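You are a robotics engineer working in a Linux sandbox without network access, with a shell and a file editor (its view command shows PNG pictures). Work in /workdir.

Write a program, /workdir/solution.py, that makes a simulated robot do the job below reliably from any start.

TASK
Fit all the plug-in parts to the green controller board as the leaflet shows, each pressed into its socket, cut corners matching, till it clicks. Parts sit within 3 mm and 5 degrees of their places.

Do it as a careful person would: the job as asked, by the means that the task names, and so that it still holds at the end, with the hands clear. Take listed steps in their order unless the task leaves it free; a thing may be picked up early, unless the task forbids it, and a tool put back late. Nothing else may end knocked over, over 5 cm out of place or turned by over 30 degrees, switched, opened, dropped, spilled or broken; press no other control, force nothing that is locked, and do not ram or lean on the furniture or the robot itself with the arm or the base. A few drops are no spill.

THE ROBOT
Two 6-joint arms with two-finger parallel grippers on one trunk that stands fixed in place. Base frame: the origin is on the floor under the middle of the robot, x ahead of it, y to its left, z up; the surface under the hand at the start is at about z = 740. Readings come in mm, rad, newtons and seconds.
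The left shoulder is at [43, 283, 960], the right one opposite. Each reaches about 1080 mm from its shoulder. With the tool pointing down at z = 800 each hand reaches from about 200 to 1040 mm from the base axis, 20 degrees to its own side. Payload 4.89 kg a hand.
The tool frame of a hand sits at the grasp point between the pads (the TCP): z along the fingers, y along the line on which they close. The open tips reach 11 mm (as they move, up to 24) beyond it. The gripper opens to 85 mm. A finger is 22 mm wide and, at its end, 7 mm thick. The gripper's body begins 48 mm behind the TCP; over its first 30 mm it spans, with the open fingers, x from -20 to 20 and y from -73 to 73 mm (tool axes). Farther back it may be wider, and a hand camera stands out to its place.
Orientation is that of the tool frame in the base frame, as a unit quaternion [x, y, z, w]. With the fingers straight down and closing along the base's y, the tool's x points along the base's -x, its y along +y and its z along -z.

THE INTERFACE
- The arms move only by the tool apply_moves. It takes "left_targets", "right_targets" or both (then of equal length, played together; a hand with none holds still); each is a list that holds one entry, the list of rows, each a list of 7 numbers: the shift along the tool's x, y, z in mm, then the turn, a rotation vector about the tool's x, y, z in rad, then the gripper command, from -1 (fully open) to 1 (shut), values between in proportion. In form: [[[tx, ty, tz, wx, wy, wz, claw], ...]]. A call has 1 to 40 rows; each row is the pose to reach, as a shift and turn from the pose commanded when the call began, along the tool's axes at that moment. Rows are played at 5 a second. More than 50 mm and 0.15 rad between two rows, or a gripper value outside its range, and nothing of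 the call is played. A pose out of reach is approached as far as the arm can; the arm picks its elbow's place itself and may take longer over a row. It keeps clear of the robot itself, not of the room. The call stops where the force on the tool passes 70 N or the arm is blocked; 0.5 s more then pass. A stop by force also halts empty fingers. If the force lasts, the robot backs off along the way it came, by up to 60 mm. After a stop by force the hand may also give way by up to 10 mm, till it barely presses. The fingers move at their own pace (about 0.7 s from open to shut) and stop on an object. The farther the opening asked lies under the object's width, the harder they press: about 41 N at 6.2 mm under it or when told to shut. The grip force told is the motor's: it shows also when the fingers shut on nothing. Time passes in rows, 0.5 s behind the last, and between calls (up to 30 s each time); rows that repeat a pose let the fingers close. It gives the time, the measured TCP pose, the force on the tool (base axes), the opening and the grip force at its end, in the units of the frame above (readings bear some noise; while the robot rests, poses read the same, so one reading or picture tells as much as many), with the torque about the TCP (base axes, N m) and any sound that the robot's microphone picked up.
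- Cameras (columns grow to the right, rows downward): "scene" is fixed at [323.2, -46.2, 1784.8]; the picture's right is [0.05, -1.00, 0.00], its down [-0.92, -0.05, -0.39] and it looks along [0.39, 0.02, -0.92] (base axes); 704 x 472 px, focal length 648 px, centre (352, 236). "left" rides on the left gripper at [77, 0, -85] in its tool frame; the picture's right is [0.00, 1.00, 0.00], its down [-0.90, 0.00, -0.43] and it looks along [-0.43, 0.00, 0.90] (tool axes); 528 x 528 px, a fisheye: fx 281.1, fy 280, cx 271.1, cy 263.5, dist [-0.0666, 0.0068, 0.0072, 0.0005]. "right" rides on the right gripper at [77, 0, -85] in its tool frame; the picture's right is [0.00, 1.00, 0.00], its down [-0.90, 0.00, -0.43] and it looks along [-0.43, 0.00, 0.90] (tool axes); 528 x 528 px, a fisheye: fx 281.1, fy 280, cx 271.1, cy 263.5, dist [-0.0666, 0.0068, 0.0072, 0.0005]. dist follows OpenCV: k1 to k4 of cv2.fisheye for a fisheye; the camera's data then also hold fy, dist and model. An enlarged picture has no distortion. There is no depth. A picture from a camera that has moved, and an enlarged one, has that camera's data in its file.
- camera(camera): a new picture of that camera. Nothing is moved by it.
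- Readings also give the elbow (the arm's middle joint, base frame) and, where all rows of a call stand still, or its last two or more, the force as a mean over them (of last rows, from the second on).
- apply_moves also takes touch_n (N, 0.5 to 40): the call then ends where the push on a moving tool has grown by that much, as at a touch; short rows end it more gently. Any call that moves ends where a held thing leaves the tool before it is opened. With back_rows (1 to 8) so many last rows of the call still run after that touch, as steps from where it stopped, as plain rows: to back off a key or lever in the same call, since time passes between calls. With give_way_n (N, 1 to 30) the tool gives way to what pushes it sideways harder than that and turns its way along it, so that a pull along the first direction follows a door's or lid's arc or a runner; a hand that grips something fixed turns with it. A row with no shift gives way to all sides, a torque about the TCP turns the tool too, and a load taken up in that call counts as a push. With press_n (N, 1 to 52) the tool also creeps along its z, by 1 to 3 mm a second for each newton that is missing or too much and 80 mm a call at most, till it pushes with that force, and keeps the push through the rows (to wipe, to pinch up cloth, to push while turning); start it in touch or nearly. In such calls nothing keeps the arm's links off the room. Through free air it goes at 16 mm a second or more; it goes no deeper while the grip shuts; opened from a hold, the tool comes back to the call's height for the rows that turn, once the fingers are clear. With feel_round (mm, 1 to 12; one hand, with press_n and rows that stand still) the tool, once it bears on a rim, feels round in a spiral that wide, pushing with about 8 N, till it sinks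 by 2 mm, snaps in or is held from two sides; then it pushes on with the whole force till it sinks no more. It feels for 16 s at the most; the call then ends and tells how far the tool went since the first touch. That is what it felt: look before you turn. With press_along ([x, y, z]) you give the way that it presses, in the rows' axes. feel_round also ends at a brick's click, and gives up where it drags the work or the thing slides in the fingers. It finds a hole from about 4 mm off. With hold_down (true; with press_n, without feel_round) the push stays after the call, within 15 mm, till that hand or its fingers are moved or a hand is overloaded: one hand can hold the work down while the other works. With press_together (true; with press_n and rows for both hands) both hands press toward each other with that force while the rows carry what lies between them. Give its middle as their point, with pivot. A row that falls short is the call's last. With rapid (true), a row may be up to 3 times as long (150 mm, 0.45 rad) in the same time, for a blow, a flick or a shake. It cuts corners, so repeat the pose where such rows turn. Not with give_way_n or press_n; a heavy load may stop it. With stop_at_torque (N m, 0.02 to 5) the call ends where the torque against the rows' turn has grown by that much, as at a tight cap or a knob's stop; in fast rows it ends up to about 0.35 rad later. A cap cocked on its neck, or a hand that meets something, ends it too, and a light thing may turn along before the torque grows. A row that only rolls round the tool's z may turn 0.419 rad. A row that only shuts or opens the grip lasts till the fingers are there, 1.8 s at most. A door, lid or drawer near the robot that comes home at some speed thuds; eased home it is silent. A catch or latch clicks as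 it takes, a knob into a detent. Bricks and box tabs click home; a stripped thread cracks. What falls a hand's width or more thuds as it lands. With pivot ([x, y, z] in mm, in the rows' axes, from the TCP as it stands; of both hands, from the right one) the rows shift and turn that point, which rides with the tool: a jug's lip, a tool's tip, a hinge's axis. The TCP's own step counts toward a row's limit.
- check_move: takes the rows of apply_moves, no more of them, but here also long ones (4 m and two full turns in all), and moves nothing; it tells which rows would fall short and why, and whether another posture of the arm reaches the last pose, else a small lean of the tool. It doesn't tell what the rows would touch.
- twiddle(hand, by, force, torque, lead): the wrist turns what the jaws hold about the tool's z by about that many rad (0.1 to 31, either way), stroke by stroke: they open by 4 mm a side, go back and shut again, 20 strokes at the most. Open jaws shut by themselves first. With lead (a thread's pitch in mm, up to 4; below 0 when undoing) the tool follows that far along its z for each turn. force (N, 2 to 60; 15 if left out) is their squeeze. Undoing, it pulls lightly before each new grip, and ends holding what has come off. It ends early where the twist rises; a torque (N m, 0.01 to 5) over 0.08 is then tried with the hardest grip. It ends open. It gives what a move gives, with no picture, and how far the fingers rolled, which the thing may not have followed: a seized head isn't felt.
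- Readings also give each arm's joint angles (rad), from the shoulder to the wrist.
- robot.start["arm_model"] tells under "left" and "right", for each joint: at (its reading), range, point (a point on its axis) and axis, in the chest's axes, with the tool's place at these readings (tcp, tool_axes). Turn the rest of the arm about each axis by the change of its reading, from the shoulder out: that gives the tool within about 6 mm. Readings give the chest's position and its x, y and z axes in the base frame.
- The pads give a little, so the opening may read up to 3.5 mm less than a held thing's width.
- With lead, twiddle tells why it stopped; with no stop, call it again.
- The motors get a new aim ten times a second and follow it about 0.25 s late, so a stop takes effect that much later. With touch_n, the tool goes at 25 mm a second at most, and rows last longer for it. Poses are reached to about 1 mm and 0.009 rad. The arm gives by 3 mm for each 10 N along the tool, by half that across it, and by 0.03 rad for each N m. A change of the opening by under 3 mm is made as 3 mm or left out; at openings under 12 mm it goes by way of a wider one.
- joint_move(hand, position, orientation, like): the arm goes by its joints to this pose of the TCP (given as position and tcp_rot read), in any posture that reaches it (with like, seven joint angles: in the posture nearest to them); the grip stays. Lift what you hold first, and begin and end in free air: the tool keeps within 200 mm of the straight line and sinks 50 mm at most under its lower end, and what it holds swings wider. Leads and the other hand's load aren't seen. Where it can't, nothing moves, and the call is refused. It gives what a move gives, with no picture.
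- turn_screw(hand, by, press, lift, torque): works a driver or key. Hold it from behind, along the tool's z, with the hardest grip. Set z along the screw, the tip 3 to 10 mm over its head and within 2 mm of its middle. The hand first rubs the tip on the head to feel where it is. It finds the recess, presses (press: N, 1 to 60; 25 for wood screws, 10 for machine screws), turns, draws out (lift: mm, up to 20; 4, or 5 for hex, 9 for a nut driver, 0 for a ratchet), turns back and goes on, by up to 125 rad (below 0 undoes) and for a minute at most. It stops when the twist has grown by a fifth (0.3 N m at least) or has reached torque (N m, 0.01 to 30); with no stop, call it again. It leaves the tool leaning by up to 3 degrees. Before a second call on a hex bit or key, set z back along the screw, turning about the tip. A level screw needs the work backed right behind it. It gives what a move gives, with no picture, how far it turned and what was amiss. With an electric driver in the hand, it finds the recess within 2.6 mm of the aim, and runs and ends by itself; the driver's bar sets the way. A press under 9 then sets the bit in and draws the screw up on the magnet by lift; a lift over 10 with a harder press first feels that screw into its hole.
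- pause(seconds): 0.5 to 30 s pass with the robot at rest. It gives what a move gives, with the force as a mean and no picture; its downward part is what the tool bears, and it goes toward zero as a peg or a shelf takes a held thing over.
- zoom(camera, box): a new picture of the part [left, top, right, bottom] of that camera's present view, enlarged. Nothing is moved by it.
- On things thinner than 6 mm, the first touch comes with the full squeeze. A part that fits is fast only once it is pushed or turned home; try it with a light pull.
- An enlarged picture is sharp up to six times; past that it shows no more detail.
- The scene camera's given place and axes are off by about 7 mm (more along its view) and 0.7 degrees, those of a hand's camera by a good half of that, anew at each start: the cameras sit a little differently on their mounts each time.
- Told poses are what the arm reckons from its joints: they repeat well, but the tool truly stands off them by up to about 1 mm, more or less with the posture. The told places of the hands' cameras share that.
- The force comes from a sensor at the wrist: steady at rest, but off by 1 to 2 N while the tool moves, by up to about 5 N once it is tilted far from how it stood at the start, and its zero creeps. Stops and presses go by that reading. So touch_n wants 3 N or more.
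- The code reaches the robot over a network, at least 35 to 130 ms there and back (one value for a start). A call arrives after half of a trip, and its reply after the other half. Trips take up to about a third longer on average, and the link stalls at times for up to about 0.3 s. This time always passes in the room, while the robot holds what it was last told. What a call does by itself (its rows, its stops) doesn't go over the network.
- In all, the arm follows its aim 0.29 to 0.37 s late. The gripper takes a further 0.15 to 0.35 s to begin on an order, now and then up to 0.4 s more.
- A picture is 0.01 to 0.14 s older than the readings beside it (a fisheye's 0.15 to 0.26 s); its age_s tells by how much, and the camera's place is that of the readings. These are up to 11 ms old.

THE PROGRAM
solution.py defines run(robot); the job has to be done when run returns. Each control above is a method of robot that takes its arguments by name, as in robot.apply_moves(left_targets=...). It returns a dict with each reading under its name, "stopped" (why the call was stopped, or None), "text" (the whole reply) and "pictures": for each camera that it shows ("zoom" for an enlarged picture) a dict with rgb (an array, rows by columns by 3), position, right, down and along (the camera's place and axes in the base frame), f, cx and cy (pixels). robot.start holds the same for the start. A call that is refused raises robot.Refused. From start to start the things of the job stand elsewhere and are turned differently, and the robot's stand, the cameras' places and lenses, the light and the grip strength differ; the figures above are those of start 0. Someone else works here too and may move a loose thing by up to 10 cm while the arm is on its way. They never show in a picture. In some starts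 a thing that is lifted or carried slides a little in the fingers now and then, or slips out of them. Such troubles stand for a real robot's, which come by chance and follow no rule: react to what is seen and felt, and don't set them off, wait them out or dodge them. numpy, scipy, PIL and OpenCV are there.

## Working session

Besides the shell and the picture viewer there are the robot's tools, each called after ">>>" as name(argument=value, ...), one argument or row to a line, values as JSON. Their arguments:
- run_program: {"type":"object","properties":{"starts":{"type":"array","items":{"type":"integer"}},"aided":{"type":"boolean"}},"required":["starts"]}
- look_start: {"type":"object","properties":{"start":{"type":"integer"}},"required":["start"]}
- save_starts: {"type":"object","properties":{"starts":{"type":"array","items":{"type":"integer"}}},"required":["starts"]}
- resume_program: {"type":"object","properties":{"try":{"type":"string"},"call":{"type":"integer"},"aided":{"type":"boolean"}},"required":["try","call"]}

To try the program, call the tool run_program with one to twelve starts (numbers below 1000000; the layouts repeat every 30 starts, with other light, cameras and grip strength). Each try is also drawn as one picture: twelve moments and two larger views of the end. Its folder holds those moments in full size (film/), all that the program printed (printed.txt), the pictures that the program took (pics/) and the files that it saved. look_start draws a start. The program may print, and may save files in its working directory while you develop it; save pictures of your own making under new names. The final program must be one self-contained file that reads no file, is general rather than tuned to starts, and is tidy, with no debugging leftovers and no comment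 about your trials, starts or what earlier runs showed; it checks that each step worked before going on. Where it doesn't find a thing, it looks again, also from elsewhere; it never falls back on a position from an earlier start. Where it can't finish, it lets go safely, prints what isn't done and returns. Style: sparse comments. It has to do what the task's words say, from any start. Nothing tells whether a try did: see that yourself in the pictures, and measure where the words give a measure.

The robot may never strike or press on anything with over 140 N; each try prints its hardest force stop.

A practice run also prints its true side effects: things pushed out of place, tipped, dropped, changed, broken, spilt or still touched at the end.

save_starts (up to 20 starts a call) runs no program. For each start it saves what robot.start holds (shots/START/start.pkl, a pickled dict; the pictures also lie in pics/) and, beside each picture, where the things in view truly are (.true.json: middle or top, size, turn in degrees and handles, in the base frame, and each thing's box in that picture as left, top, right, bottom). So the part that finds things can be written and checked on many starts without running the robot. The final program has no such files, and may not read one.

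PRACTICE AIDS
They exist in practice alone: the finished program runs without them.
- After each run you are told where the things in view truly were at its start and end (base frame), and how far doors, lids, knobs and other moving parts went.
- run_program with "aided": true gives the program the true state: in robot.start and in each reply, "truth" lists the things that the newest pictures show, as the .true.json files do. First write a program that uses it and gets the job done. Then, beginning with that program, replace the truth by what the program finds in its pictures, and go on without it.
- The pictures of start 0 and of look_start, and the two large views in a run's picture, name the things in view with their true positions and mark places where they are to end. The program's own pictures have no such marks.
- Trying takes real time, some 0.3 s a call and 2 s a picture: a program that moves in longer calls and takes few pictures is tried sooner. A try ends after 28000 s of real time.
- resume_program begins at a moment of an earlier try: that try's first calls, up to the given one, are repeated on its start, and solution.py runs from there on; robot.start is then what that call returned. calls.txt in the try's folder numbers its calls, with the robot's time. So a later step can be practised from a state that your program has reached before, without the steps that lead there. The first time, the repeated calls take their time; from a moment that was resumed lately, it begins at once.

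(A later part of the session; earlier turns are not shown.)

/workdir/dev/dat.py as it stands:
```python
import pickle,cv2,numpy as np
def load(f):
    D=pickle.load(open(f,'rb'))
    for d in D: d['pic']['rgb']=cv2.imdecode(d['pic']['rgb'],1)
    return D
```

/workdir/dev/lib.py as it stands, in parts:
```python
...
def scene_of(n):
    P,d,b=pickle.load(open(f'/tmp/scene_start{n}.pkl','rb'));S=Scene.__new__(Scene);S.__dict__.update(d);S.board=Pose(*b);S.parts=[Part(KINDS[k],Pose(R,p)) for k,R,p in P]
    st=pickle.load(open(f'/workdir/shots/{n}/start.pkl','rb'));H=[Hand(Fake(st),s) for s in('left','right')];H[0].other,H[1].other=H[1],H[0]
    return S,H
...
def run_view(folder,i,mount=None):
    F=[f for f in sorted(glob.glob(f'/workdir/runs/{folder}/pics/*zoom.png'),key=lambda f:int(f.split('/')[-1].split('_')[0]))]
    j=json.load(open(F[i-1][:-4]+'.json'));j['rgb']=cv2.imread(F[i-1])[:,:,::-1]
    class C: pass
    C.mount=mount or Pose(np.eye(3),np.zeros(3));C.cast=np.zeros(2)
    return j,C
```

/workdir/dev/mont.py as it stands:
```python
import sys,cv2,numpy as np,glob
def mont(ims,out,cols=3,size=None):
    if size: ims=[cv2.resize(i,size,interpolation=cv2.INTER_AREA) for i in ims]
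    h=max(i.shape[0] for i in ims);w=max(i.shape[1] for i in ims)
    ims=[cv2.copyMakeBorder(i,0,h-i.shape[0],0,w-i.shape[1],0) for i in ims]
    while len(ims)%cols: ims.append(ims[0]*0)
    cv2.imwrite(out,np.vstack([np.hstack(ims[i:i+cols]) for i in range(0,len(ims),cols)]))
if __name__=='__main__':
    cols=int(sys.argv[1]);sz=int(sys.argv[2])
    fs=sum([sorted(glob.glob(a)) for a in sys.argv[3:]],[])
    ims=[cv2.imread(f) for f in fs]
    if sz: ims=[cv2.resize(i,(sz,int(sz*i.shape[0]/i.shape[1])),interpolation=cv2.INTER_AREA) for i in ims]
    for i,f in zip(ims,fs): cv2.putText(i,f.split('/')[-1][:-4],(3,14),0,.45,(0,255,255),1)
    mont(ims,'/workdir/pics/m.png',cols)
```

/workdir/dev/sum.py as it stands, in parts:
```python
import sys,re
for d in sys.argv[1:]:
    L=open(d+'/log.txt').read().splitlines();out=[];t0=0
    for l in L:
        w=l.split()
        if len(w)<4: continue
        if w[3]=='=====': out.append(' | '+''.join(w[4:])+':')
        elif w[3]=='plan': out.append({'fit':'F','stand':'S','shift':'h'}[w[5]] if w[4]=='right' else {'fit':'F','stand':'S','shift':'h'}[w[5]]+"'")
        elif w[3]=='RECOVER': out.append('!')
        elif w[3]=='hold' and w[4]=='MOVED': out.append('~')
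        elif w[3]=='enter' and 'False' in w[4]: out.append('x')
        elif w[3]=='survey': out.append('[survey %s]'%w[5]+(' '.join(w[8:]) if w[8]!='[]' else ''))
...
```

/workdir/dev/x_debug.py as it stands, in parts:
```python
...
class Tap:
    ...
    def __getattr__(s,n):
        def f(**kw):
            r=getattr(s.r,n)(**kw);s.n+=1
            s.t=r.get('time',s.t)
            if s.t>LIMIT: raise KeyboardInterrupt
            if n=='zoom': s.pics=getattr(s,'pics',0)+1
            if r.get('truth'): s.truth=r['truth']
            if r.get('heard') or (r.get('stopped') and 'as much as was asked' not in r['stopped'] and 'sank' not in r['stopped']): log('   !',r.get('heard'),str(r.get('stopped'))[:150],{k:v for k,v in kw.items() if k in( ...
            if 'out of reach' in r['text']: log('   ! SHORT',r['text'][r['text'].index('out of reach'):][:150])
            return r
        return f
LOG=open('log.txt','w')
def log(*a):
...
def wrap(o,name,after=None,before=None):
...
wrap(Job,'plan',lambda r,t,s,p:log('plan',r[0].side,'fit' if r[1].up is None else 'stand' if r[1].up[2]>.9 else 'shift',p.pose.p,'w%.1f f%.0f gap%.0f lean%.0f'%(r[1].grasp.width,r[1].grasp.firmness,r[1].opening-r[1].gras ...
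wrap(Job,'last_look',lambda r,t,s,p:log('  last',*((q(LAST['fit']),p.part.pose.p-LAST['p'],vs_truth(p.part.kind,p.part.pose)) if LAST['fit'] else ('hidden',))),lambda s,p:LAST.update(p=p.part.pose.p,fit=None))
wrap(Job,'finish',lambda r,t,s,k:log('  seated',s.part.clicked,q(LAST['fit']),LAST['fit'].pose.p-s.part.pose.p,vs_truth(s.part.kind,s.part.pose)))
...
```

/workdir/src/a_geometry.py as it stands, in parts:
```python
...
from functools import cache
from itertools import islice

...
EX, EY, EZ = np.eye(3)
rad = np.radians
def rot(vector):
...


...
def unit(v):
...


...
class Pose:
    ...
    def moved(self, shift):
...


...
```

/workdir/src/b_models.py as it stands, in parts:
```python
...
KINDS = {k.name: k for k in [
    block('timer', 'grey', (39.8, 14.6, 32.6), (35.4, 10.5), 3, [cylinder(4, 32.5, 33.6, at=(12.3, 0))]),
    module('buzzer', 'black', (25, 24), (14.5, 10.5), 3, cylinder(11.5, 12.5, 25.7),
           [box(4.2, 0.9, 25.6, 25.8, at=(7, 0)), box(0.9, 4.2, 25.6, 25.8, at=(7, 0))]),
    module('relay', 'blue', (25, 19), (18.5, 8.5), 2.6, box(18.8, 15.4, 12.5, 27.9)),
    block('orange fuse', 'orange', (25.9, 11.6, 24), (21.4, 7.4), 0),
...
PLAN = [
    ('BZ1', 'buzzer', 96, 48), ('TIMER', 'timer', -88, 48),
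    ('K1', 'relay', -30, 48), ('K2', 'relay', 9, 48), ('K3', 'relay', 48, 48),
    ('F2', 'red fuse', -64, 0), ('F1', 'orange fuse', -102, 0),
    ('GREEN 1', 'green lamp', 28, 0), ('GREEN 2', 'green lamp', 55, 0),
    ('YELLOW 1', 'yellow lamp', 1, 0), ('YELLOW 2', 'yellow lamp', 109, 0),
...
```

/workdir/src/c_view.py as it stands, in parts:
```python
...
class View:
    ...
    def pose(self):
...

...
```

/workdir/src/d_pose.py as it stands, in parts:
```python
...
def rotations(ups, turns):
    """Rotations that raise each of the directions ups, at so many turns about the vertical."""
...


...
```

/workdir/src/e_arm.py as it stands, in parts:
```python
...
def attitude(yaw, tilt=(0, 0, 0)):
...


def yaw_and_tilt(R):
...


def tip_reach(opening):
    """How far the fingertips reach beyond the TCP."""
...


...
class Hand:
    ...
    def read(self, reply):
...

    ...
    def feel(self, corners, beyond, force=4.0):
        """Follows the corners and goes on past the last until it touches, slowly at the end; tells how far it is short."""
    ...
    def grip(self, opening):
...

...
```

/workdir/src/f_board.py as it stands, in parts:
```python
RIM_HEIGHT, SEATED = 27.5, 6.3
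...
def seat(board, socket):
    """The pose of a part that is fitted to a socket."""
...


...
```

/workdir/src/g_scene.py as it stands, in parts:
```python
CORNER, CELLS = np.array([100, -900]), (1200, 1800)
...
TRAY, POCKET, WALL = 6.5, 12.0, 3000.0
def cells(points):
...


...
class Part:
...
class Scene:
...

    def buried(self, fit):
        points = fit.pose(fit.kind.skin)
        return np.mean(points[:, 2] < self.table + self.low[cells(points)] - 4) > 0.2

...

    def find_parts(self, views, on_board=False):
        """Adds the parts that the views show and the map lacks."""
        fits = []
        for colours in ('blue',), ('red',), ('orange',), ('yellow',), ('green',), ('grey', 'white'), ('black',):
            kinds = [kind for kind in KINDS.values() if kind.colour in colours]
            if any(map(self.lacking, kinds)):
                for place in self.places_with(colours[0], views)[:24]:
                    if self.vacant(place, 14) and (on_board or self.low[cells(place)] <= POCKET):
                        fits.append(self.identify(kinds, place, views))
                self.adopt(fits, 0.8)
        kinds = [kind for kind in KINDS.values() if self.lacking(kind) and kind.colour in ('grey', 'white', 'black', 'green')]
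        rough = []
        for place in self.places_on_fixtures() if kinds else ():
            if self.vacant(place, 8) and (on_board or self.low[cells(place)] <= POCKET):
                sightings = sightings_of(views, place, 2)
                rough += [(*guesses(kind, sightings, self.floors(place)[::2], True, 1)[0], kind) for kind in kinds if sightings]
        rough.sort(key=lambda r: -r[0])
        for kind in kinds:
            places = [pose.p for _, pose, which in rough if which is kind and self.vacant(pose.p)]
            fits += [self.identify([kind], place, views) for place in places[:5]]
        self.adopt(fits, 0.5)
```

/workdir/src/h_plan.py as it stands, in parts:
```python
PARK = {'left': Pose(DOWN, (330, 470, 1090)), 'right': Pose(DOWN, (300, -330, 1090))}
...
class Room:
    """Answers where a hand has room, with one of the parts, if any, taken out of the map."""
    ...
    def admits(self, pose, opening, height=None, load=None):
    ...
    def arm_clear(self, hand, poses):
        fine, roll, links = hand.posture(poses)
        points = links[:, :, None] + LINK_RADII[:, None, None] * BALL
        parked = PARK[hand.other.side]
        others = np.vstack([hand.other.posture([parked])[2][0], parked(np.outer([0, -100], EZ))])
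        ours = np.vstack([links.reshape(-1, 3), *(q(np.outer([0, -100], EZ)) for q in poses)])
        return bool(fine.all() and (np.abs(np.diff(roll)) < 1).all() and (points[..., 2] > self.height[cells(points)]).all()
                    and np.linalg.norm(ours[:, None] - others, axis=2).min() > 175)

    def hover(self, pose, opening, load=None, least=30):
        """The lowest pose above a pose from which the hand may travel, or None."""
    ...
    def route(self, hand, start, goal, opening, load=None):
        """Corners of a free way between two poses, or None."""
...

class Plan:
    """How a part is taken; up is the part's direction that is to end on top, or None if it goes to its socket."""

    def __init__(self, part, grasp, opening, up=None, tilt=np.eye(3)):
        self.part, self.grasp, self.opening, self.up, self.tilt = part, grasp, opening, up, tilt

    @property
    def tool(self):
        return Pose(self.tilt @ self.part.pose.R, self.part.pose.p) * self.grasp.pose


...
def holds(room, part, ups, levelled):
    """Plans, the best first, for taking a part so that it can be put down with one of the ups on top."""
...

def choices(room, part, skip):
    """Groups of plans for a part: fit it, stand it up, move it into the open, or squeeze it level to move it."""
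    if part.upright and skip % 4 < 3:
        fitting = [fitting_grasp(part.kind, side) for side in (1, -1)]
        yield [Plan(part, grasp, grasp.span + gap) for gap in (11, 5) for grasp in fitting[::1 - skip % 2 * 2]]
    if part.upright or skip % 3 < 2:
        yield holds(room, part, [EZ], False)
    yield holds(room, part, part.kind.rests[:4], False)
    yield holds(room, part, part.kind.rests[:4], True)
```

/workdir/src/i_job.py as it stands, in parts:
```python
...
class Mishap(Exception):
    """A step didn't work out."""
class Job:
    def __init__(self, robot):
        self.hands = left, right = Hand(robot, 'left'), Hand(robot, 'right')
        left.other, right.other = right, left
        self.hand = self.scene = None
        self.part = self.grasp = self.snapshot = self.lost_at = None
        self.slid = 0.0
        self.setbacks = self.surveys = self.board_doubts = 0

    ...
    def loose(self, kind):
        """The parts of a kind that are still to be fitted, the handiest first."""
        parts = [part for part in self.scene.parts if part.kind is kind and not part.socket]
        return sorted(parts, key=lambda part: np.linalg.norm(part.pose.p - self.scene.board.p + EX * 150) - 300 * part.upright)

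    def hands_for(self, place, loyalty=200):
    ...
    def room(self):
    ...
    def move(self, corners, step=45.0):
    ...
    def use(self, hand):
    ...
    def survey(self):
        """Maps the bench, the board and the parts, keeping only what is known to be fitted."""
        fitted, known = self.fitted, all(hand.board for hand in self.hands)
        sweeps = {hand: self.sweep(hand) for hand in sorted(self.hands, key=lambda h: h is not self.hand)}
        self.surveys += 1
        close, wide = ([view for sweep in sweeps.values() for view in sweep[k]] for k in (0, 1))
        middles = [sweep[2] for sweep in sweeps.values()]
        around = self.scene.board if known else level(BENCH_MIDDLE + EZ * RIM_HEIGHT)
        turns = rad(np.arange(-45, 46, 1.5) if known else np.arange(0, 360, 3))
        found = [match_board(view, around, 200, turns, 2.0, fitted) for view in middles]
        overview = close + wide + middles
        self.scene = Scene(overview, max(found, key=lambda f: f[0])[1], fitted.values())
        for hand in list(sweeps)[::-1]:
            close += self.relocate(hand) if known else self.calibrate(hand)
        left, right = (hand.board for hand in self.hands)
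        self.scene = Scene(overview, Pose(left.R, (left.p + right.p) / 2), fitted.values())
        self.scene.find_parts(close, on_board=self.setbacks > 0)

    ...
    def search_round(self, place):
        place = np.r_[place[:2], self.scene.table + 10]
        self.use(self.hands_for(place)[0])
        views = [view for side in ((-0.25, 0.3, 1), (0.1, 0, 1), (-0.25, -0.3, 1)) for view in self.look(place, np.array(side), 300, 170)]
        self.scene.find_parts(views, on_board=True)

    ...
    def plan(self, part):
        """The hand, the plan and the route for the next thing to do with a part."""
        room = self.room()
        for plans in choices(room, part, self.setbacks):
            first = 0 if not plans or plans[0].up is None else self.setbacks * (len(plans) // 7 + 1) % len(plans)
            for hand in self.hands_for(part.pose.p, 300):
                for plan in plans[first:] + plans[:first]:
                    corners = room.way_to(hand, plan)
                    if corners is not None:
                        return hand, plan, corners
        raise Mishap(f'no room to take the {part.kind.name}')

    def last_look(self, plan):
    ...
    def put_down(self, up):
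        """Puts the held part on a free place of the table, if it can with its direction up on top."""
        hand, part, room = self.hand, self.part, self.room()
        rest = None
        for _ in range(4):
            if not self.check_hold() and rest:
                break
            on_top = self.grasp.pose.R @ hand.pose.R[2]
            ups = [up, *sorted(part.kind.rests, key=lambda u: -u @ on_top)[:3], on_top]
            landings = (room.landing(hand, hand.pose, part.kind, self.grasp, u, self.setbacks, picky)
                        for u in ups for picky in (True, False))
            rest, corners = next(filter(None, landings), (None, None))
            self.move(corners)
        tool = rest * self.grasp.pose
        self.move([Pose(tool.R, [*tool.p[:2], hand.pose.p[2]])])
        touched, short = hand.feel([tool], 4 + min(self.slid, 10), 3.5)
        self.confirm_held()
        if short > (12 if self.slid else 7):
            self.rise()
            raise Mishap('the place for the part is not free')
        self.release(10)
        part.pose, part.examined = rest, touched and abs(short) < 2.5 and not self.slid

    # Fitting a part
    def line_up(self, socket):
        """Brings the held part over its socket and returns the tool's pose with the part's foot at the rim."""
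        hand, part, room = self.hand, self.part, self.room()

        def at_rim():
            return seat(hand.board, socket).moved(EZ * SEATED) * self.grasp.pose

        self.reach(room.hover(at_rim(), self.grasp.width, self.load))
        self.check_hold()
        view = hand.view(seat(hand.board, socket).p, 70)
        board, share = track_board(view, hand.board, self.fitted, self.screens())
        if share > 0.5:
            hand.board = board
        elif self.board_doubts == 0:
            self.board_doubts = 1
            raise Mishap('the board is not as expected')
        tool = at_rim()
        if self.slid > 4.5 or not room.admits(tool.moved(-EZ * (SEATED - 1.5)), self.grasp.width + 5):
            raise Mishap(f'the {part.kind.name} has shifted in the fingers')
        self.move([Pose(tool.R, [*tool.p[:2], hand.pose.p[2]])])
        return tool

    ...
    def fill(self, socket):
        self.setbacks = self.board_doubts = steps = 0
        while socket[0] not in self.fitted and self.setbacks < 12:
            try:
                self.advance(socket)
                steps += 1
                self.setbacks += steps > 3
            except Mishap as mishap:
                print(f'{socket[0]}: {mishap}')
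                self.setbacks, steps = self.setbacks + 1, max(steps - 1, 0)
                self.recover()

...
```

>>> run_program(
  starts=[9,30,31,32],
  aided=true,
)

```text
start 9: the program ran to its end; ended at 2727 s after 1472 calls; force stops 0; side effects: none; picture: runs/031_start9/film.png
truly, at the start (base frame, mm): grey timer module middle [713.0, -273.0, 747.0], turned 52.0 degrees; blue relay board middle [686.0, -25.0, 749.0], turned -106.0 degrees; blue relay board middle [548.0, 235.0, 756.0], turned 170.0 degrees; blue relay board middle [416.0, -5.0, 749.0], turned 92.0 degrees; black buzzer board middle [717.0, 335.0, 753.0], turned -160.0 degrees; orange fuse carrier middle [696.0, 107.0, 746.0], turned 126.0 degrees; red fuse carrier middle [380.0, -180.0, 746.0], turned 110.0 degrees; red lamp board middle [414.0, 260.0, 748.0], turned -96.0 degrees; yellow lamp board middle [688.0, -127.0, 748.0], turned 72.0 degrees; green lamp board middle [687.0, 234.0, 748.0], turned -40.0 degrees; green lamp board middle [695.0, -194.0, 748.0], turned 16.0 degrees; red lamp board middle [405.0, 45.0, 748.0], turned 103.0 degrees; yellow lamp board middle [601.0, 378.0, 748.0], turned 83.0 degrees; white coding block middle [460.0, -345.0, 746.0], turned 163.0 degrees; orange terminal block middle [437.0, 111.0, 747.0], turned -37.0 degrees; grey terminal block middle [443.0, -163.0, 747.0], turned 26.0 degrees
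truly, at the end (base frame, mm): grey timer module middle [610.0, 98.0, 778.0], turned -90.0 degrees; blue relay board middle [610.0, -38.0, 775.0], turned -90.0 degrees; blue relay board middle [610.0, 1.0, 775.0], turned -90.0 degrees; blue relay board middle [610.0, 40.0, 775.0], turned -90.0 degrees; black buzzer board middle [610.0, -86.0, 774.0], turned -90.0 degrees; orange fuse carrier middle [562.0, 112.0, 773.0], turned -90.0 degrees; red fuse carrier middle [562.0, 74.0, 773.0], turned -89.0 degrees; red lamp board middle [562.0, -72.0, 777.0], turned -89.0 degrees; yellow lamp board middle [584.0, 9.0, 768.0], turned 63.0 degrees; green lamp board middle [562.0, -45.0, 777.0], turned -90.0 degrees; green lamp board middle [562.0, -18.0, 777.0], turned -90.0 degrees; red lamp board middle [562.0, 36.0, 777.0], turned -90.0 degrees; yellow lamp board middle [562.0, -99.0, 777.0], turned -90.0 degrees; white coding block middle [514.0, 116.0, 774.0], turned -90.0 degrees; orange terminal block middle [514.0, 44.0, 773.0], turned -90.0 degrees; grey terminal block middle [514.0, 4.0, 773.0], turned -90.0 degrees
K2: the relay has slipped out
F1: the orange fuse has slipped out
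YELLOW 1: the yellow lamp has slipped out
YELLOW 1: no room to take the yellow lamp
YELLOW 1: no room to take the yellow lamp
YELLOW 1: no room to take the yellow lamp
YELLOW 1: no room to take the yellow lamp
YELLOW 1: no room to take the yellow lamp
YELLOW 1: no room to take the yellow lamp
YELLOW 1: no room to take the yellow lamp
YELLOW 1: the yellow lamp has shifted in the fingers
RED 2: the arm fell short
RED 2: the arm fell short
RED 2: the red lamp has slipped out
12 V IN: the orange terminal has slipped out
OUT A: the green terminal has slipped out
OUT A: the green terminal is not as expected
OUT A: the place for the part is not free
while recovering: the place for the part is not free
YELLOW 1: no room to take the yellow lamp
YELLOW 1: no room to take the yellow lamp
YELLOW 1: no room to take the yellow lamp
YELLOW 1: no room to take the yellow lamp
YELLOW 1: no room to take the yellow lamp
YELLOW 1: no room to take the yellow lamp
YELLOW 1: no room to take the yellow lamp
YELLOW 1: no room to take the yellow lamp
YELLOW 1: no room to take the yellow lamp
YELLOW 1: no room to take the yellow lamp
YELLOW 1: no room to take the yellow lamp
YELLOW 1: no room to take the yellow lamp
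Not done: YELLOW 1

start 30: the program ran to its end; ended at 3107 s after 1567 calls; force stops 0; side effects: none; picture: runs/031_start30/film.png
truly, at the start (base frame, mm): grey timer module middle [713.0, -334.0, 752.0], turned 10.0 degrees; blue relay board middle [724.0, -433.0, 749.0], turned 115.0 degrees; blue relay board middle [485.0, 152.0, 749.0], turned -9.0 degrees; blue relay board middle [802.0, 235.0, 749.0], turned -24.0 degrees; black buzzer board middle [800.0, 190.0, 753.0], turned -1.0 degrees; orange fuse carrier middle [793.0, 129.0, 746.0], turned -155.0 degrees; red fuse carrier middle [503.0, -91.0, 746.0], turned -6.0 degrees; red lamp board middle [633.0, 385.0, 748.0], turned 22.0 degrees; yellow lamp board middle [929.0, -190.0, 748.0], turned 28.0 degrees; green lamp board middle [829.0, 416.0, 748.0], turned 129.0 degrees; green lamp board middle [803.0, 49.0, 748.0], turned 10.0 degrees; red lamp board middle [575.0, -199.0, 748.0], turned 86.0 degrees; yellow lamp board middle [664.0, 265.0, 755.0], turned 155.0 degrees; white coding block middle [681.0, -266.0, 753.0], turned -79.0 degrees; orange terminal block middle [533.0, 323.0, 747.0], turned -109.0 degrees; grey terminal block middle [499.0, -225.0, 747.0], turned -69.0 degrees
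truly, at the end (base frame, mm): grey timer module middle [710.0, 98.0, 778.0], turned -89.0 degrees; blue relay board middle [710.0, -38.0, 775.0], turned -90.0 degrees; blue relay board middle [710.0, 40.0, 775.0], turned -89.0 degrees; blue relay board middle [710.0, 1.0, 775.0], turned -90.0 degrees; black buzzer board middle [710.0, -86.0, 774.0], turned -90.0 degrees; orange fuse carrier middle [662.0, 112.0, 773.0], turned -90.0 degrees; red fuse carrier middle [662.0, 74.0, 773.0], turned -90.0 degrees; red lamp board middle [662.0, -72.0, 777.0], turned -90.0 degrees; yellow lamp board middle [662.0, -99.0, 777.0], turned -90.0 degrees; green lamp board middle [662.0, -45.0, 777.0], turned -90.0 degrees; green lamp board middle [662.0, -18.0, 777.0], turned -90.0 degrees; red lamp board middle [662.0, 36.0, 777.0], turned -90.0 degrees; yellow lamp board middle [662.0, 9.0, 777.0], turned -90.0 degrees; white coding block middle [614.0, 116.0, 774.0], turned -90.0 degrees; orange terminal block middle [614.0, 44.0, 773.0], turned -90.0 degrees; grey terminal block middle [614.0, 4.0, 773.0], turned -90.0 degrees
TIMER: the timer is not as expected
K2: the relay has slipped out
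F2: stopped in row 9 (right hand): the held thing left the tool; the commanded pose is now the measured one
F1: the orange fuse is not as expected
F1: the orange fuse is not where it was seen
F1: the orange fuse has slipped out
F1: stopped in row 4 (left hand): the held thing left the tool; the commanded pose is now the measured one
YELLOW 1: the yellow lamp has slipped out
RED 2: the red lamp has slipped out
12 V IN: the orange terminal has slipped out
12 V IN: the orange terminal doesn't go in
OUT A: the green terminal has slipped out
OUT A: no room to take the green terminal
OUT A: no room to take the green terminal
OUT B: the green terminal has slipped out
All parts are fitted.

start 31: the program ran to its end; ended at 2414 s after 1275 calls; force stops 0; side effects: none; picture: runs/031_start31/film.png
truly, at the start (base frame, mm): grey timer module middle [524.0, -354.0, 753.0], turned 8.0 degrees; blue relay board middle [380.0, -136.0, 749.0], turned -105.0 degrees; blue relay board middle [640.0, 87.0, 756.0], turned 132.0 degrees; blue relay board middle [447.0, 282.0, 749.0], turned 35.0 degrees; black buzzer board middle [695.0, 103.0, 753.0], turned -92.0 degrees; orange fuse carrier middle [734.0, 297.0, 746.0], turned -24.0 degrees; red fuse carrier middle [442.0, -402.0, 746.0], turned -68.0 degrees; red lamp board middle [428.0, 128.0, 748.0], turned -55.0 degrees; yellow lamp board middle [698.0, -221.0, 748.0], turned 140.0 degrees; green lamp board middle [817.0, 188.0, 748.0], turned -77.0 degrees; green lamp board middle [342.0, -201.0, 748.0], turned 96.0 degrees; red lamp board middle [688.0, -459.0, 748.0], turned -71.0 degrees; yellow lamp board middle [583.0, 284.0, 748.0], turned -170.0 degrees; white coding block middle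 [530.0, -481.0, 746.0], turned -118.0 degrees; orange terminal block middle [567.0, 181.0, 754.0], turned -71.0 degrees; grey terminal block middle [362.0, -352.0, 747.0], turned 97.0 degrees
truly, at the end (base frame, mm): grey timer module middle [610.0, -2.0, 778.0], turned -90.0 degrees; blue relay board middle [610.0, -60.0, 775.0], turned -91.0 degrees; blue relay board middle [610.0, -99.0, 775.0], turned -90.0 degrees; blue relay board middle [610.0, -138.0, 775.0], turned -90.0 degrees; black buzzer board middle [610.0, -186.0, 774.0], turned -91.0 degrees; orange fuse carrier middle [562.0, 12.0, 773.0], turned -90.0 degrees; red fuse carrier middle [562.0, -26.0, 773.0], turned -90.0 degrees; red lamp board middle [562.0, -64.0, 777.0], turned -90.0 degrees; yellow lamp board middle [562.0, -91.0, 777.0], turned -90.0 degrees; green lamp board middle [562.0, -145.0, 777.0], turned -91.0 degrees; green lamp board middle [562.0, -118.0, 777.0], turned -90.0 degrees; red lamp board middle [562.0, -172.0, 777.0], turned -90.0 degrees; yellow lamp board middle [562.0, -199.0, 777.0], turned -90.0 degrees; white coding block middle [514.0, 16.0, 774.0], turned -90.0 degrees; orange terminal block middle [514.0, -56.0, 773.0], turned -90.0 degrees; grey terminal block middle [514.0, -96.0, 773.0], turned -90.0 degrees
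TIMER: the timer is not where it was seen
K2: stopped in row 5 (left hand): the held thing left the tool; the commanded pose is now the measured one
K2: stopped in row 21 (left hand): the held thing left the tool; the commanded pose is now the measured one
F1: the orange fuse has slipped out
YELLOW 1: the yellow lamp has slipped out
RED 2: the red lamp has slipped out
RED 2: the red lamp has shifted in the fingers
12 V IN: the orange terminal has slipped out
12 V IN: stopped in row 6 (left hand): the held thing left the tool; the commanded pose is now the measured one
OUT A: the green terminal has slipped out
All parts are fitted.

start 32: the program ran to its end; ended at 2739 s after 1446 calls; force stops 0; side effects: none; picture: runs/031_start32/film.png
truly, at the start (base frame, mm): grey timer module middle [518.0, -310.0, 747.0], turned 86.0 degrees; blue relay board middle [489.0, -242.0, 749.0], turned -65.0 degrees; blue relay board middle [776.0, -79.0, 749.0], turned -124.0 degrees; blue relay board middle [801.0, 425.0, 749.0], turned 151.0 degrees; black buzzer board middle [493.0, 223.0, 753.0], turned -29.0 degrees; orange fuse carrier middle [570.0, 293.0, 746.0], turned 75.0 degrees; red fuse carrier middle [858.0, -270.0, 746.0], turned 107.0 degrees; red lamp board middle [790.0, 159.0, 748.0], turned -13.0 degrees; yellow lamp board middle [812.0, -199.0, 748.0], turned -92.0 degrees; green lamp board middle [859.0, 351.0, 748.0], turned 92.0 degrees; green lamp board middle [776.0, -260.0, 748.0], turned 55.0 degrees; red lamp board middle [628.0, -159.0, 752.0], turned 179.0 degrees; yellow lamp board middle [775.0, 316.0, 748.0], turned -150.0 degrees; white coding block middle [543.0, -232.0, 746.0], turned 147.0 degrees; orange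 terminal block middle [502.0, 347.0, 747.0], turned 70.0 degrees; grey terminal block middle [927.0, -249.0, 747.0], turned -86.0 degrees
truly, at the end (base frame, mm): grey timer module middle [710.0, 98.0, 778.0], turned -89.0 degrees; blue relay board middle [710.0, 40.0, 775.0], turned -90.0 degrees; blue relay board middle [710.0, 1.0, 775.0], turned -89.0 degrees; blue relay board middle [710.0, -38.0, 775.0], turned -90.0 degrees; black buzzer board middle [710.0, -86.0, 774.0], turned -91.0 degrees; orange fuse carrier middle [662.0, 112.0, 773.0], turned -90.0 degrees; red fuse carrier middle [662.0, 74.0, 773.0], turned -90.0 degrees; red lamp board middle [662.0, -72.0, 777.0], turned -90.0 degrees; yellow lamp board middle [662.0, 9.0, 777.0], turned -90.0 degrees; green lamp board middle [662.0, -45.0, 777.0], turned -90.0 degrees; green lamp board middle [662.0, -18.0, 777.0], turned -90.0 degrees; red lamp board middle [662.0, 36.0, 777.0], turned -90.0 degrees; yellow lamp board middle [662.0, -99.0, 777.0], turned -90.0 degrees; white coding block middle [614.0, 116.0, 774.0], turned -90.0 degrees; orange terminal block middle [614.0, 44.0, 773.0], turned -90.0 degrees; grey terminal block middle [614.0, 4.0, 773.0], turned -90.0 degrees
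K2: the relay has slipped out
F1: the orange fuse is not where it was seen
F1: the orange fuse has slipped out
YELLOW 1: the yellow lamp has slipped out
RED 2: the red lamp has slipped out
12 V IN: the orange terminal has slipped out
12 V IN: no room to take the orange terminal
OUT A: the green terminal has slipped out
OUT A: the green terminal doesn't go in
All parts are fitted.
```

```bash
cd /workdir && python3 dev/sum.py runs/031_* | cut -c1-420; F='s/ #[0-9]* p\([0-9]*\)/ p\1/; s/; the commanded.*//'; grep -B3 -A1 "fell short" runs/031_start9/log.txt | sed "$F" | cut -c1-210; echo;  grep -B9 -A7 "RECOVER the place" runs/031_start9/log.txt | sed "$F"| cut -c1-170; echo; grep -B3 -A3 "RECOVER the timer" runs/031_start30/log.txt | sed "$F"| cut -c1-170; grep -c BACKWARD runs/031_*/log.txt
```

```text
runs/031_start30 [survey 75] | BZ1:F'(30) | TIMER:SF!hSF(30) | K1:S'F'(30) | K2:S'F'!F'xx(30) | K3:SF(30) | F2:S!SF(47) | F1:S'!!h'h'h'h'S'F'!h'S'S'!h'S'F'(40) | GREEN1:h'S'~F'(12) | GREEN2:h'S'F'(30) | YELLOW1:h'S'F'!S'F'(20) | YELLOW2:hSF(12) | RED1:SF(20) | RED2:S'~F'!S'F'xx(20) | CALLKEYS:hS~F(40) | 12VIN:h'S'F'!S'F'xxxx!~F'(12) | CODE:SF(20) | OUTA:hSF!!!h'S'S'S'F'(20) | OUTB:S'!h'S'F'(30) 3107.1 #1567 p437 end 
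runs/031_start31 [survey 61] | BZ1:F'(20) | TIMER:!SF(40) | K1:hSF(30) | K2:S'!h'S'F'!F'(20) | K3:S'F'(30) | F2:hSF(47) | F1:S'F'!h'~S'F'(20) | GREEN1:SF(30) | GREEN2:S'F'(30) | YELLOW1:hSF!h~SF(20) | YELLOW2:S'F'(30) | RED1:S'F'(30) | RED2:SF!SF~x!~F(20) | CALLKEYS:SF(30) | 12VIN:S'F'!S'!F'(30) | CODE:hSF(20) | OUTA:SF!hSF(20) | OUTB:hSF(20) 2414.4 #1275 p356 end cpu 202 mem 832
runs/031_start32 [survey 61] | BZ1:F'(20) | TIMER:SF(30) | K1:hSF(20) | K2:hSF!F(30) | K3:h'S'F'(30) | F2:hSF(40) | F1:!S'F'!h'h'h'h'S'F'(40) | GREEN1:hSF(12) | GREEN2:h'S'F'(30) | YELLOW1:SF!hSF(30) | YELLOW2:S'F'(20) | RED1:hSF(20) | RED2:h'S'F'!h'S'F'(30) | CALLKEYS:SF(40) | 12VIN:S'F'!!h'F'(30) | CODE:SF(30) | OUTA:S'F'!S'F'xxxx!~h'h'h'h'SF(40) | OUTB:SF(30) 2739.1 #1446 p384 end cpu 188 mem 836
runs/031_start9 [survey 38] | BZ1:F'(30) | TIMER:SF(20) | K1:SF(20) | K2:S'F'!S'F'(30) | K3:S'~F'(20) | F2:SF(20) | F1:h'S'F'!h'S'F'(40) | GREEN1:SF(30) | GREEN2:S'F'(20) | YELLOW1:hSF!!!!!h'h'h'h'S'!!!F'!S'S'S' | YELLOW2:F'(30) | RED1:h'S'F'(12) | RED2:S!S!h'h'h'h'S'F'!S'F'xx(20) | CALLKEYS:SF(30) | 12VIN:S'F'!S'F'(20) | CODE:SF(30) | OUTA:SF!S!h!S'S'S'S'F'(30) | OUTB:S'F'(20) | YELLOW1:!!!!!!!!!!!! 2727.1 #1472 p42
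right joints allow a
1625.0 p252    ! SHORT out of reach, approached as far as the arm can: row 1 (row 1: the arm would meet the other arm; short by 29.0 mm and 0.035 rad)
right joints allow a t
1625.0 p252 RECOVER the arm fell short fit e0.66 c0.61 best e0.74 c0.62
1635.7 p254 examine red lamp [415.3 260.3 748.4] up [ 0.   1.  -0.1] e0.75 c0.59 2 moved [-0.2  0.6 -0. ]  err [1.3 0.3 0.4] tilt 94/94
--
right joints allow a
1646.7 p254    ! SHORT out of reach, approached as far as the arm can: row 1 (row 1: the arm would meet the other arm; short by 29.0 mm and 0.035 rad)
right joints allow a t
1646.7 p254 RECOVER the arm fell short fit e0.66 c0.59 best e0.75 c0.59
1658.8 p256 examine red lamp [415.4 260.2 748.4] up [ 0.   1.  -0.1] e0.74 c0.60 2 moved [ 0.1 -0.1  0. ]  err [1.4 0.2 0.4] tilt 94/94

2341.9 p355 examine green terminal [524.9 -21.1 777. ] up [ 0. -1.  0.] e0.46 c0.44 2 moved [-6.1  1.1 -6.5]  
2341.9 p355 plan right shift [524.9 -21.1 777. ] w22.8 f24 gap5 lean19 dn cpu 2.1
2353.2 p356   last e0.55 c0.53 [ 0.2 -2.3 -0.1] 
2357.6 p356   feel False 0.3 [-1.2 -0.3  0.1]
2359.3 p357   snap w93 
2361.8 p357   took w22.9
2361.8 p358   hold same g0.89  w22.9
2363.9 p359   hold same g0.87  w22.9
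2367.6 p359   feel True 8.9 [-0.8  0.   0.1]
2369.9 p359 RECOVER the place for the part is not free fit e0.55 c0.53 best e0.46 c0.44
2371.1 p360   hold same g0.87  w22.9
2373.1 p361   hold same g0.86  w22.9
2377.0 p361   feel True 8.8 [-1.3  0.1 -0.8]
2381.6 p361   feel True 8.8 [-0.3  0.   0.1]
2391.3 p364 search cpu 1 lack []
2404.4 p366 examine green terminal [412.3 -92.8 752.5] up [ 0. -0.  1.] e0.59 c0.64 2 moved [ 1.6 -0.5 -0. ]  
2404.4 p366 plan left stand [412.3 -92.8 752.5] w14.8 f27 gap10 lean25 dn cpu 3.6

 237.8 p45   hold same g0.85 true [-0.2 -0.5 -0.7] tilt 166/0 w40.1
 242.9 p45   feel True 0.4 [ 0.5 -0.1  0.5]
 247.1 p45 plan right fit [516.  -24.  756.9] w14.6 f20 gap11 lean0 up cpu 0.1
 252.8 p46 RECOVER the timer is not as expected fit e0.35 c0.22 best e0.49 c0.61
 258.9 p48 examine timer [514.5 -20.  757. ] up [-0.  0. -1.] e0.72 c0.66 2 moved [-1.5  4.   0.1] flip err [-2.5  4.  -1. ] tilt 166/179
 258.9 p48 plan right shift [514.5 -20.  757. ] w14.6 f27 gap10 lean40 up cpu 1.1
 266.2 p49   last e0.74 c0.62 [ 0.  -0.3  0. ] err [-2.4  3.7 -1. ] tilt 166/179
runs/031_start30/log.txt:1
runs/031_start31/log.txt:1
runs/031_start32/log.txt:0
runs/031_start9/log.txt:1
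```

```bash
cd /workdir && F='s/ #[0-9]* p\([0-9]*\)/ p\1/; s/; the commanded.*//'; awk '/===== OUT A/,/===== OUT B/' runs/031_start32/log.txt | awk '/DROP/{f=1}f' | grep -v -E "hold same|snap w|track|took" | sed "$F"| cut -c1-130 | head -36;  awk '/===== YELLOW 1/,/===== YELLOW 2/' runs/031_start9/log.txt | grep -E "examine|plan|RECOVER" | sed "$F"| cut -c1-150 | head -30
```

```text
2266.9 p326 DROP
2269.8 p326 RECOVER the green terminal has slipped out fit e0.49 c0.64 best e0.73 c0.74
2274.6 p328 search cpu 21 lack []
2300.0 p330 examine green terminal [632.7 -46.5 774.6] up [-0.9  0.   0.4] e0.50 c0.61 2 moved [-0.6 -2.4  1.1]  
2300.0 p330 plan left stand [632.7 -46.5 774.6] w14.8 f17 gap5 lean40 up cpu 1.3
2312.3 p331   last e0.41 c0.37 [ 0.3 -0.8 -0. ] 
2316.6 p331   feel False 0.3 [-1.9  1.  -1.1]
2328.7 p334   feel True -1.3 [1.  0.4 0.8]
2332.4 p334 plan left fit [512.   8. 752.] w14.8 f20 gap11 lean0 up cpu 0.0
2341.1 p335   last e0.36 c0.59 [-0.4 -1.7 -0. ] 
2345.8 p335   feel False -0.5 [-0.5  0.6 -0.5]
2361.5 p338   feel True 0.5 [-0.5  0.7 -0.1]
2380.0 p338   press 12 [ 3.9 -0.2 -0.2] [-0.8  0.5  2.5]
2380.0 p338   enter False [ 3.9 -0.4  0.3]
2387.8 p340   feel True 0.6 [-0.4  0.6  0.4]
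2402.7 p340   press 12 [10.3  2.8 -0.3] [-1.1  1.   2. ]
2402.7 p340   enter False [10.4  1.6  0.3]
2415.7 p342   feel True 0.2 [-0.4  0.3 -0.1]
2434.2 p342   press 12 [-0.7 -2.5 -0.2] [-0.1 -0.1  2. ]
2434.2 p342   enter False [-0.6 -2.1  0. ]
2442.1 p344   feel True 0.0 [-0.1  0.5 -0.1]
2461.9 p344   press 12 [ 2.2  5.4 -0.3] [ 0.2 -0.2  1.6]
2461.9 p344   enter False [ 1.9  5.1 -0.3]
2463.4 p344 RECOVER the green terminal doesn't go in fit e0.36 c0.59 best e0.50 c0.61
2464.5 p345   hold MOVED g0.42 -> g0.78 [ 0.   0.  -0.6] 0  w14.8
2471.9 p346   feel True -0.0 [-0.4  0.4 -0.4]
2484.1 p348 examine green terminal [479.9 -66.8 751.4] up [-1. -0. -0.] e0.61 c0.70 2 moved [-0.1 -2.8 -0.6] flip 
2484.1 p348 plan left shift [479.9 -66.8 751.4] w24.0 f27 gap10 lean20 up cpu 1.7
2492.0 p349   last e0.73 c0.71 [-0.4 -0.1 -0. ] 
2496.7 p349   feel False -0.5 [-0.8  1.2  0.6]
2507.2 p352   feel True 0.1 [-0.2  0.9  0.8]
2511.1 p352 plan left shift [480.  -92.  751.4] w24.0 f27 gap10 lean20 dn cpu 0.1
2514.6 p353   last e0.75 c0.73 [ 0.3 -0.8 -0.1] 
2519.2 p353   feel False -0.9 [-0.1  0.2 -2.2]
2539.2 p356   feel True -0.3 [ 1.1  0.3 -0.2]
2543.1 p356 plan left shift [ 512.  -120.   751.4] w24.0 f27 gap10 lean20 dn cpu 0.1
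1085.5 p163 examine yellow lamp [ 687.5 -126.2  748.3] up [ 0.   1.  -0.1] e0.75 c0.60 2 moved [ 0.3 -0.8  0. ]  err [-0.5  0.8  0.3] tilt 94/93
1085.5 p163 plan right shift [ 687.5 -126.2  748.3] w17.0 f19 gap10 lean3 up cpu 1.7
1112.6 p167 plan right stand [412.  -80.  748.3] w17.0 f6 gap10 lean48 up cpu 0.2
1138.2 p171 plan right fit [412.  -80.  756.2] w14.6 f20 gap11 lean0 up cpu 0.0
1160.2 p173 RECOVER the yellow lamp has slipped out fit e0.60 c0.54 best e0.75 c0.60
1174.6 p178 examine yellow lamp [583.6   9.3 770.2] up [-1.   0.  -0.1] e0.79 c0.54 2 moved [ 0.2 -0.1 -0.3]  err [-0.4  0.3  2.2] tilt 96/95
1174.6 p178 RECOVER no room to take the yellow lamp fit e0.69 c0.53 best e0.79 c0.54
1181.2 p180 examine yellow lamp [583.4   9.2 770.2] up [-1.   0.  -0.1] e0.69 c0.53 2 moved [-0.2 -0.2  0. ]  err [-0.6  0.2  2.2] tilt 96/95
1181.2 p180 RECOVER no room to take the yellow lamp fit e0.80 c0.54 best e0.69 c0.53
1191.7 p182 examine yellow lamp [584.1   8.4 770.2] up [-1.  -0.  -0.1] e0.65 c0.50 2 moved [ 0.7 -0.8  0. ]  err [ 0.1 -0.6  2.2] tilt 96/95
1191.7 p182 RECOVER no room to take the yellow lamp fit e0.74 c0.51 best e0.65 c0.50
1198.3 p184 examine yellow lamp [584.4   8.5 770.2] up [-1.  -0.  -0.1] e0.75 c0.52 2 moved [0.3 0.1 0. ]  err [ 0.4 -0.5  2.2] tilt 96/95
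1198.3 p184 RECOVER no room to take the yellow lamp fit e0.66 c0.50 best e0.75 c0.52
1211.8 p186 examine yellow lamp [602.5 376.8 748.3] up [-0.   1.  -0.1] e0.77 c0.64 2 moved [ 0.6 -0.8 -0.1]  err [ 1.5 -1.2  0.3] tilt 94/93
1211.8 p186 plan left shift [602.5 376.8 748.3] w31.4 f12 gap10 lean20 up cpu 0.2
1239.3 p190 plan left shift [372.  180.  748.3] w17.0 f16 gap10 lean53 up cpu 0.2
1264.7 p194 plan left shift [372.  180.  748.3] w17.0 f16 gap10 lean53 up cpu 0.2
1286.6 p198 plan left shift [372.  180.  748.3] w17.0 f16 gap10 lean53 up cpu 0.2
1308.4 p202 plan left stand [372.  180.  748.3] w17.0 f7 gap10 lean53 up cpu 0.1
1342.8 p208 examine yellow lamp [582.7   9.3 770.2] up [-1.  -0.  -0.1] e0.61 c0.46 2 moved [-1.7  0.8 -0. ]  err [-1.3  0.3  2.2] tilt 96/95
1342.8 p208 RECOVER no room to take the yellow lamp fit e0.75 c0.48 best e0.61 c0.46
1348.0 p210 examine yellow lamp [582.7   9.2 770.3] up [-1.  -0.  -0.1] e0.65 c0.46 2 moved [ 0.  -0.1  0.1]  err [-1.3  0.2  2.3] tilt 96/95
1348.0 p210 RECOVER no room to take the yellow lamp fit e0.74 c0.48 best e0.65 c0.46
1352.9 p212 examine yellow lamp [583.2   9.3 770.2] up [-1.  -0.  -0.1] e0.74 c0.47 2 moved [ 0.5  0.1 -0.1]  err [-0.8  0.3  2.2] tilt 96/95
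1352.9 p212 RECOVER no room to take the yellow lamp fit e0.65 c0.47 best e0.74 c0.47
1352.9 p212 plan left fit [448.  192.  756.2] w14.6 f20 gap11 lean0 up cpu 0.0
1381.9 p216 RECOVER the yellow lamp has shifted in the fingers fit e0.68 c0.55 best e0.74 c0.47
1394.4 p218 plan left stand [300.    8.  756.2] w17.0 f20 gap10 lean35 up cpu 2.1
1421.1 p222 plan left stand [300.    8.  756.2] w17.0 f20 gap10 lean35 up cpu 0.1
1443.3 p226 plan left stand [300.    8.  756.2] w17.0 f20 gap10 lean35 up cpu 0.1
```

```bash
cd /workdir/dev && cat > t16.py <<'E'
from lib import *
S,H=scene_of(9)
for h in H: h.pose=PARK[h.side]
class J(Job):
    def __init__(s): s.hands=H;s.hand=H[1];s.scene=S;s.setbacks=s.vary=0;s.grasp=None
j=J();S.parts=[]
for s in PLAN[:9]:
    p=Part(KINDS[s[1]],seat(S.board,s));p.socket=s;S.parts.append(p)
k=KINDS['yellow lamp'];p=j.part=Part(k,None);S.parts.append(p)
for u in k.rests[:4]:
    R=max(rotations([u],72),key=lambda R:-R[0,2]);p.pose=Pose(R,(583.6,9.3,770.2));room=j.room()
    print(u,[len(c) for c in choices(room,p,0)],end=' ')
    try: h,pl,c=j.plan(p);print(h.side,pl.grasp.width,pl.grasp.firmness)
    except Mishap as m: print(m)
E
python3 t16.py; cat > t14.py <<'E'
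from lib import *
ims=[]
for i in 177,178:
    j,C=run_view('031_start9',i);ims.append(j['rgb'][:,:,::-1])
mont(ims,'../pics/m.png',2)
E
python3 t14.py
```

```text
[ 0.    1.   -0.06] [0, 10, 0] right 17.0 18.904570402328897
[-0.   -1.   -0.06] [0, 10, 0] right 17.0 18.904570402328897
[ 0.99  0.   -0.1 ] [0, 11, 0] right 16.0 19.981689537161333
[-0.99 -0.   -0.1 ] [0, 11, 0] right 16.0 19.981689537161333
```

View /workdir/pics/m.png

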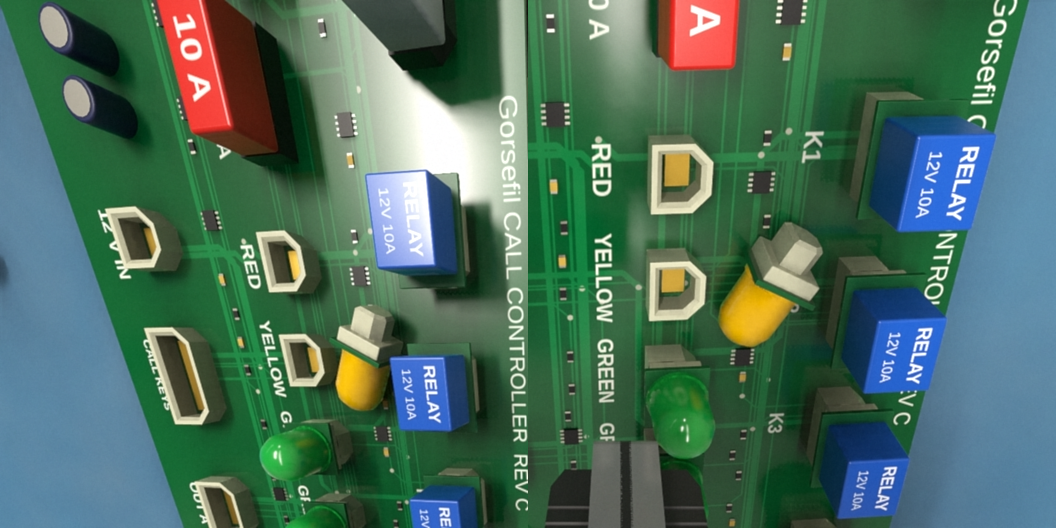

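```bash
cd /workdir && cat > dev/sub.py <<'E'
def sub(f,*pairs):
    s=open(f).read()
    for a,b in zip(pairs[::2],pairs[1::2]):
        assert s.count(a)==1,(f,a,s.count(a))
        s=s.replace(a,b)
    open(f,'w').write(s)
E
PYTHONPATH=dev python3 - <<'E'
from sub import sub
sub('src/h_plan.py','.min() > 175)','.min() > 195)',
'''

class Plan:''','''
    def nudges(self, part):
        """Level pushes with the shut fingertips, the longest first: (the tool's first pose, its shift)."""
        points, found = part.pose(part.kind.skin), []
        for heading in rad(np.arange(0, 360, 15)):
            way = rot(EZ * heading) @ EX
            behind = part.pose.p + way * (((points - part.pose.p) @ way).min() - 13)
            for turn, lift in product(rad([0, 90, 180, 270]), (-2, 3)):
                begin, length = Pose(attitude(heading + turn), behind + EZ * (tip_reach(0) + lift)), 0
                while length < 60 and self.admits(begin.moved(way * length), 0):
                    ahead = points + way * max(length - 14, 0)
                    if np.mean(ahead[:, 2] < self.height[cells(ahead)] - 5) > 0.12 or ahead[:, 0].min() < self.scene.front + CORNER[0] + 40:
                        break
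                    length += 4
                if length > 10:
                    found.append((length - 8 * way[0], begin, way * (length - 4)))
        return [f[1:] for f in sorted(found, key=lambda f: -f[0])]


class Plan:''',
'def choices(room, part, skip):','def choices(room, part, vary):',
'''    if part.upright and skip % 4 < 3:''','''    if part.upright and vary % 4 < 3:''',
'fitting[::1 - skip % 2 * 2]','fitting[::1 - vary % 2 * 2]','or skip % 3 < 2:','or vary % 3 < 2:',
'''    yield holds(room, part, part.kind.rests[:4], True)
''','''    yield holds(room, part, part.kind.rests[:4], True)
    if vary:
        yield from choices(room, part, 0)
''')
sub('src/a_geometry.py','import islice','import islice, product')
sub('src/g_scene.py','''    def buried(self, fit):''','''    def on_board(self, place):
        return self.low[cells(place)] > POCKET

    def buried(self, fit):''',
'''    def find_parts(self, views, on_board=False):''','''    def find_parts(self, views, anywhere):''',
'''(on_board or self.low[cells(place)] <= POCKET):
                        fits''','''(anywhere or not self.on_board(place)):
                        fits''',
'''(on_board or self.low[cells(place)] <= POCKET):
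                sightings''','''(anywhere or not self.on_board(place)):
                sightings''')
sub('src/i_job.py','on_board=self.setbacks > 0','anywhere=self.surveys > 1','on_board=True','anywhere=True',
'self.setbacks = self.surveys = self.board_doubts = 0','self.setbacks = self.vary = self.surveys = self.board_doubts = 0',
'''        """The parts of a kind that are still to be fitted, the handiest first."""
        parts = [part for part in self.scene.parts if part.kind is kind and not part.socket]
        return sorted(parts, key=lambda part: np.linalg.norm(part.pose.p - self.scene.board.p + EX * 150) - 300 * part.upright)
''','''        """The parts of a kind that are still to be fitted: strays on the board first, then the handiest."""
        scene = self.scene
        return sorted((part for part in scene.parts if part.kind is kind and not part.socket), key=lambda part: (
            not scene.on_board(part.pose.p), not part.upright, np.linalg.norm(part.pose.p - scene.board.p + EX * 150)))
''',
'choices(room, part, self.setbacks)','choices(room, part, self.vary)',
'else self.setbacks * (len(plans)','else self.vary * (len(plans)',
'''        raise Mishap(f'no room to take the {part.kind.name}')
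''','''        self.nudge(part)
        raise Mishap(f'no room to take the {part.kind.name}')

    def nudge(self, part):
        """Pushes a part that is hemmed in toward more open ground."""
        room = self.room()
        pushes = room.nudges(part)
        first = self.setbacks % 4 * len(pushes) // 6
        for hand, (begin, shift) in product(self.hands_for(part.pose.p), pushes[first:] + pushes[:first]):
            above = room.arm_clear(hand, [begin, begin.moved(shift)]) and room.hover(begin, 0)
            corners = above and Room(self.scene).route(hand, hand.pose, above.moved(EZ * 15), 0)
            if corners:
                self.use(hand)
                hand.grip(0)
                self.move(corners)
                if hand.feel([begin], 0)[1] < 2:
                    short = hand.feel([begin.moved(shift)], 0, 6)[1]
                    part.pose = part.pose.moved(shift - unit(shift) * short)
                    self.move([hand.pose.moved(-3 * unit(shift))])
                return
''',
'''touched and abs(short) < 2.5 and not self.slid
''','''touched and abs(short) < 2.5 and not self.slid and not self.setbacks
''',
'''        if self.slid > 4.5 or not room.admits(tool.moved(-EZ * (SEATED - 1.5)), self.grasp.width + 5):
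            raise Mishap(f'the {part.kind.name} has shifted in the fingers')
''','''        if self.slid > 4.5:
            raise Mishap(f'the {part.kind.name} has shifted in the fingers')
        if not room.admits(tool.moved(-EZ * (SEATED - 1.5)), self.grasp.width + 5):
            raise Mishap('the fingers have no room at the socket')
''',
'''        self.setbacks = self.board_doubts = steps = 0
''','''        self.setbacks = self.vary = self.board_doubts = steps = 0
''',
'''                steps += 1
                self.setbacks += steps > 3
''','''                self.vary, steps = 0, steps + 1
                if steps > 3:
                    self.vary = self.setbacks = self.setbacks + 1
                    steps = 1
''',
'''                self.setbacks, steps = self.setbacks + 1, max(steps - 1, 0)
''','''                self.vary = self.setbacks = self.setbacks + 1
                steps = 0
''')
sub('dev/x_debug.py',"wrap(Job,'last_look'","wrap(Job,'nudge',lambda r,t,s,p:log('NUDGE cpu %.0f'%t,p.pose.p))\nwrap(Job,'last_look'","[:150])\n            return r","[:130].split('\\n')[0])\n            return r")
E
cd dev && cat >> t16.py <<'E'
for u in k.rests[2:4]:
    R=max(rotations([u],72),key=lambda R:R[:,2]@[-.45,-.89,0]);p.pose=Pose(R,(583.6,9.3,770.2));room=j.room()
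    print([len(c) for c in choices(room,p,0)]);t=time.time();N=room.nudges(p);print(len(N),time.time()-t)
    for b,s in N[:5]: print(b.p,s,np.degrees(yaw_and_tilt(b.R)[0]).round())
E
python3 t16.py | tail -14
```

```text
[0, 0, 0]
36 0.12816810607910156
[583.6  -18.63 792.2 ] [ 0. 56.  0.] 180.0
[583.6  -18.63 797.2 ] [ 0. 56.  0.] 180.0
[583.6  -18.63 792.2 ] [ 0. 56.  0.] -0.0
[583.6  -18.63 797.2 ] [ 0. 56.  0.] -0.0
[583.6   37.85 792.2 ] [ -0. -56.   0.] -0.0
[0, 0, 0]
36 0.06453847885131836
[583.6  -18.59 792.2 ] [ 0. 56.  0.] 180.0
[583.6  -18.59 797.2 ] [ 0. 56.  0.] 180.0
[583.6  -18.59 792.2 ] [ 0. 56.  0.] -0.0
[583.6  -18.59 797.2 ] [ 0. 56.  0.] -0.0
[583.6   38.05 792.2 ] [ -0. -56.   0.] -0.0
```

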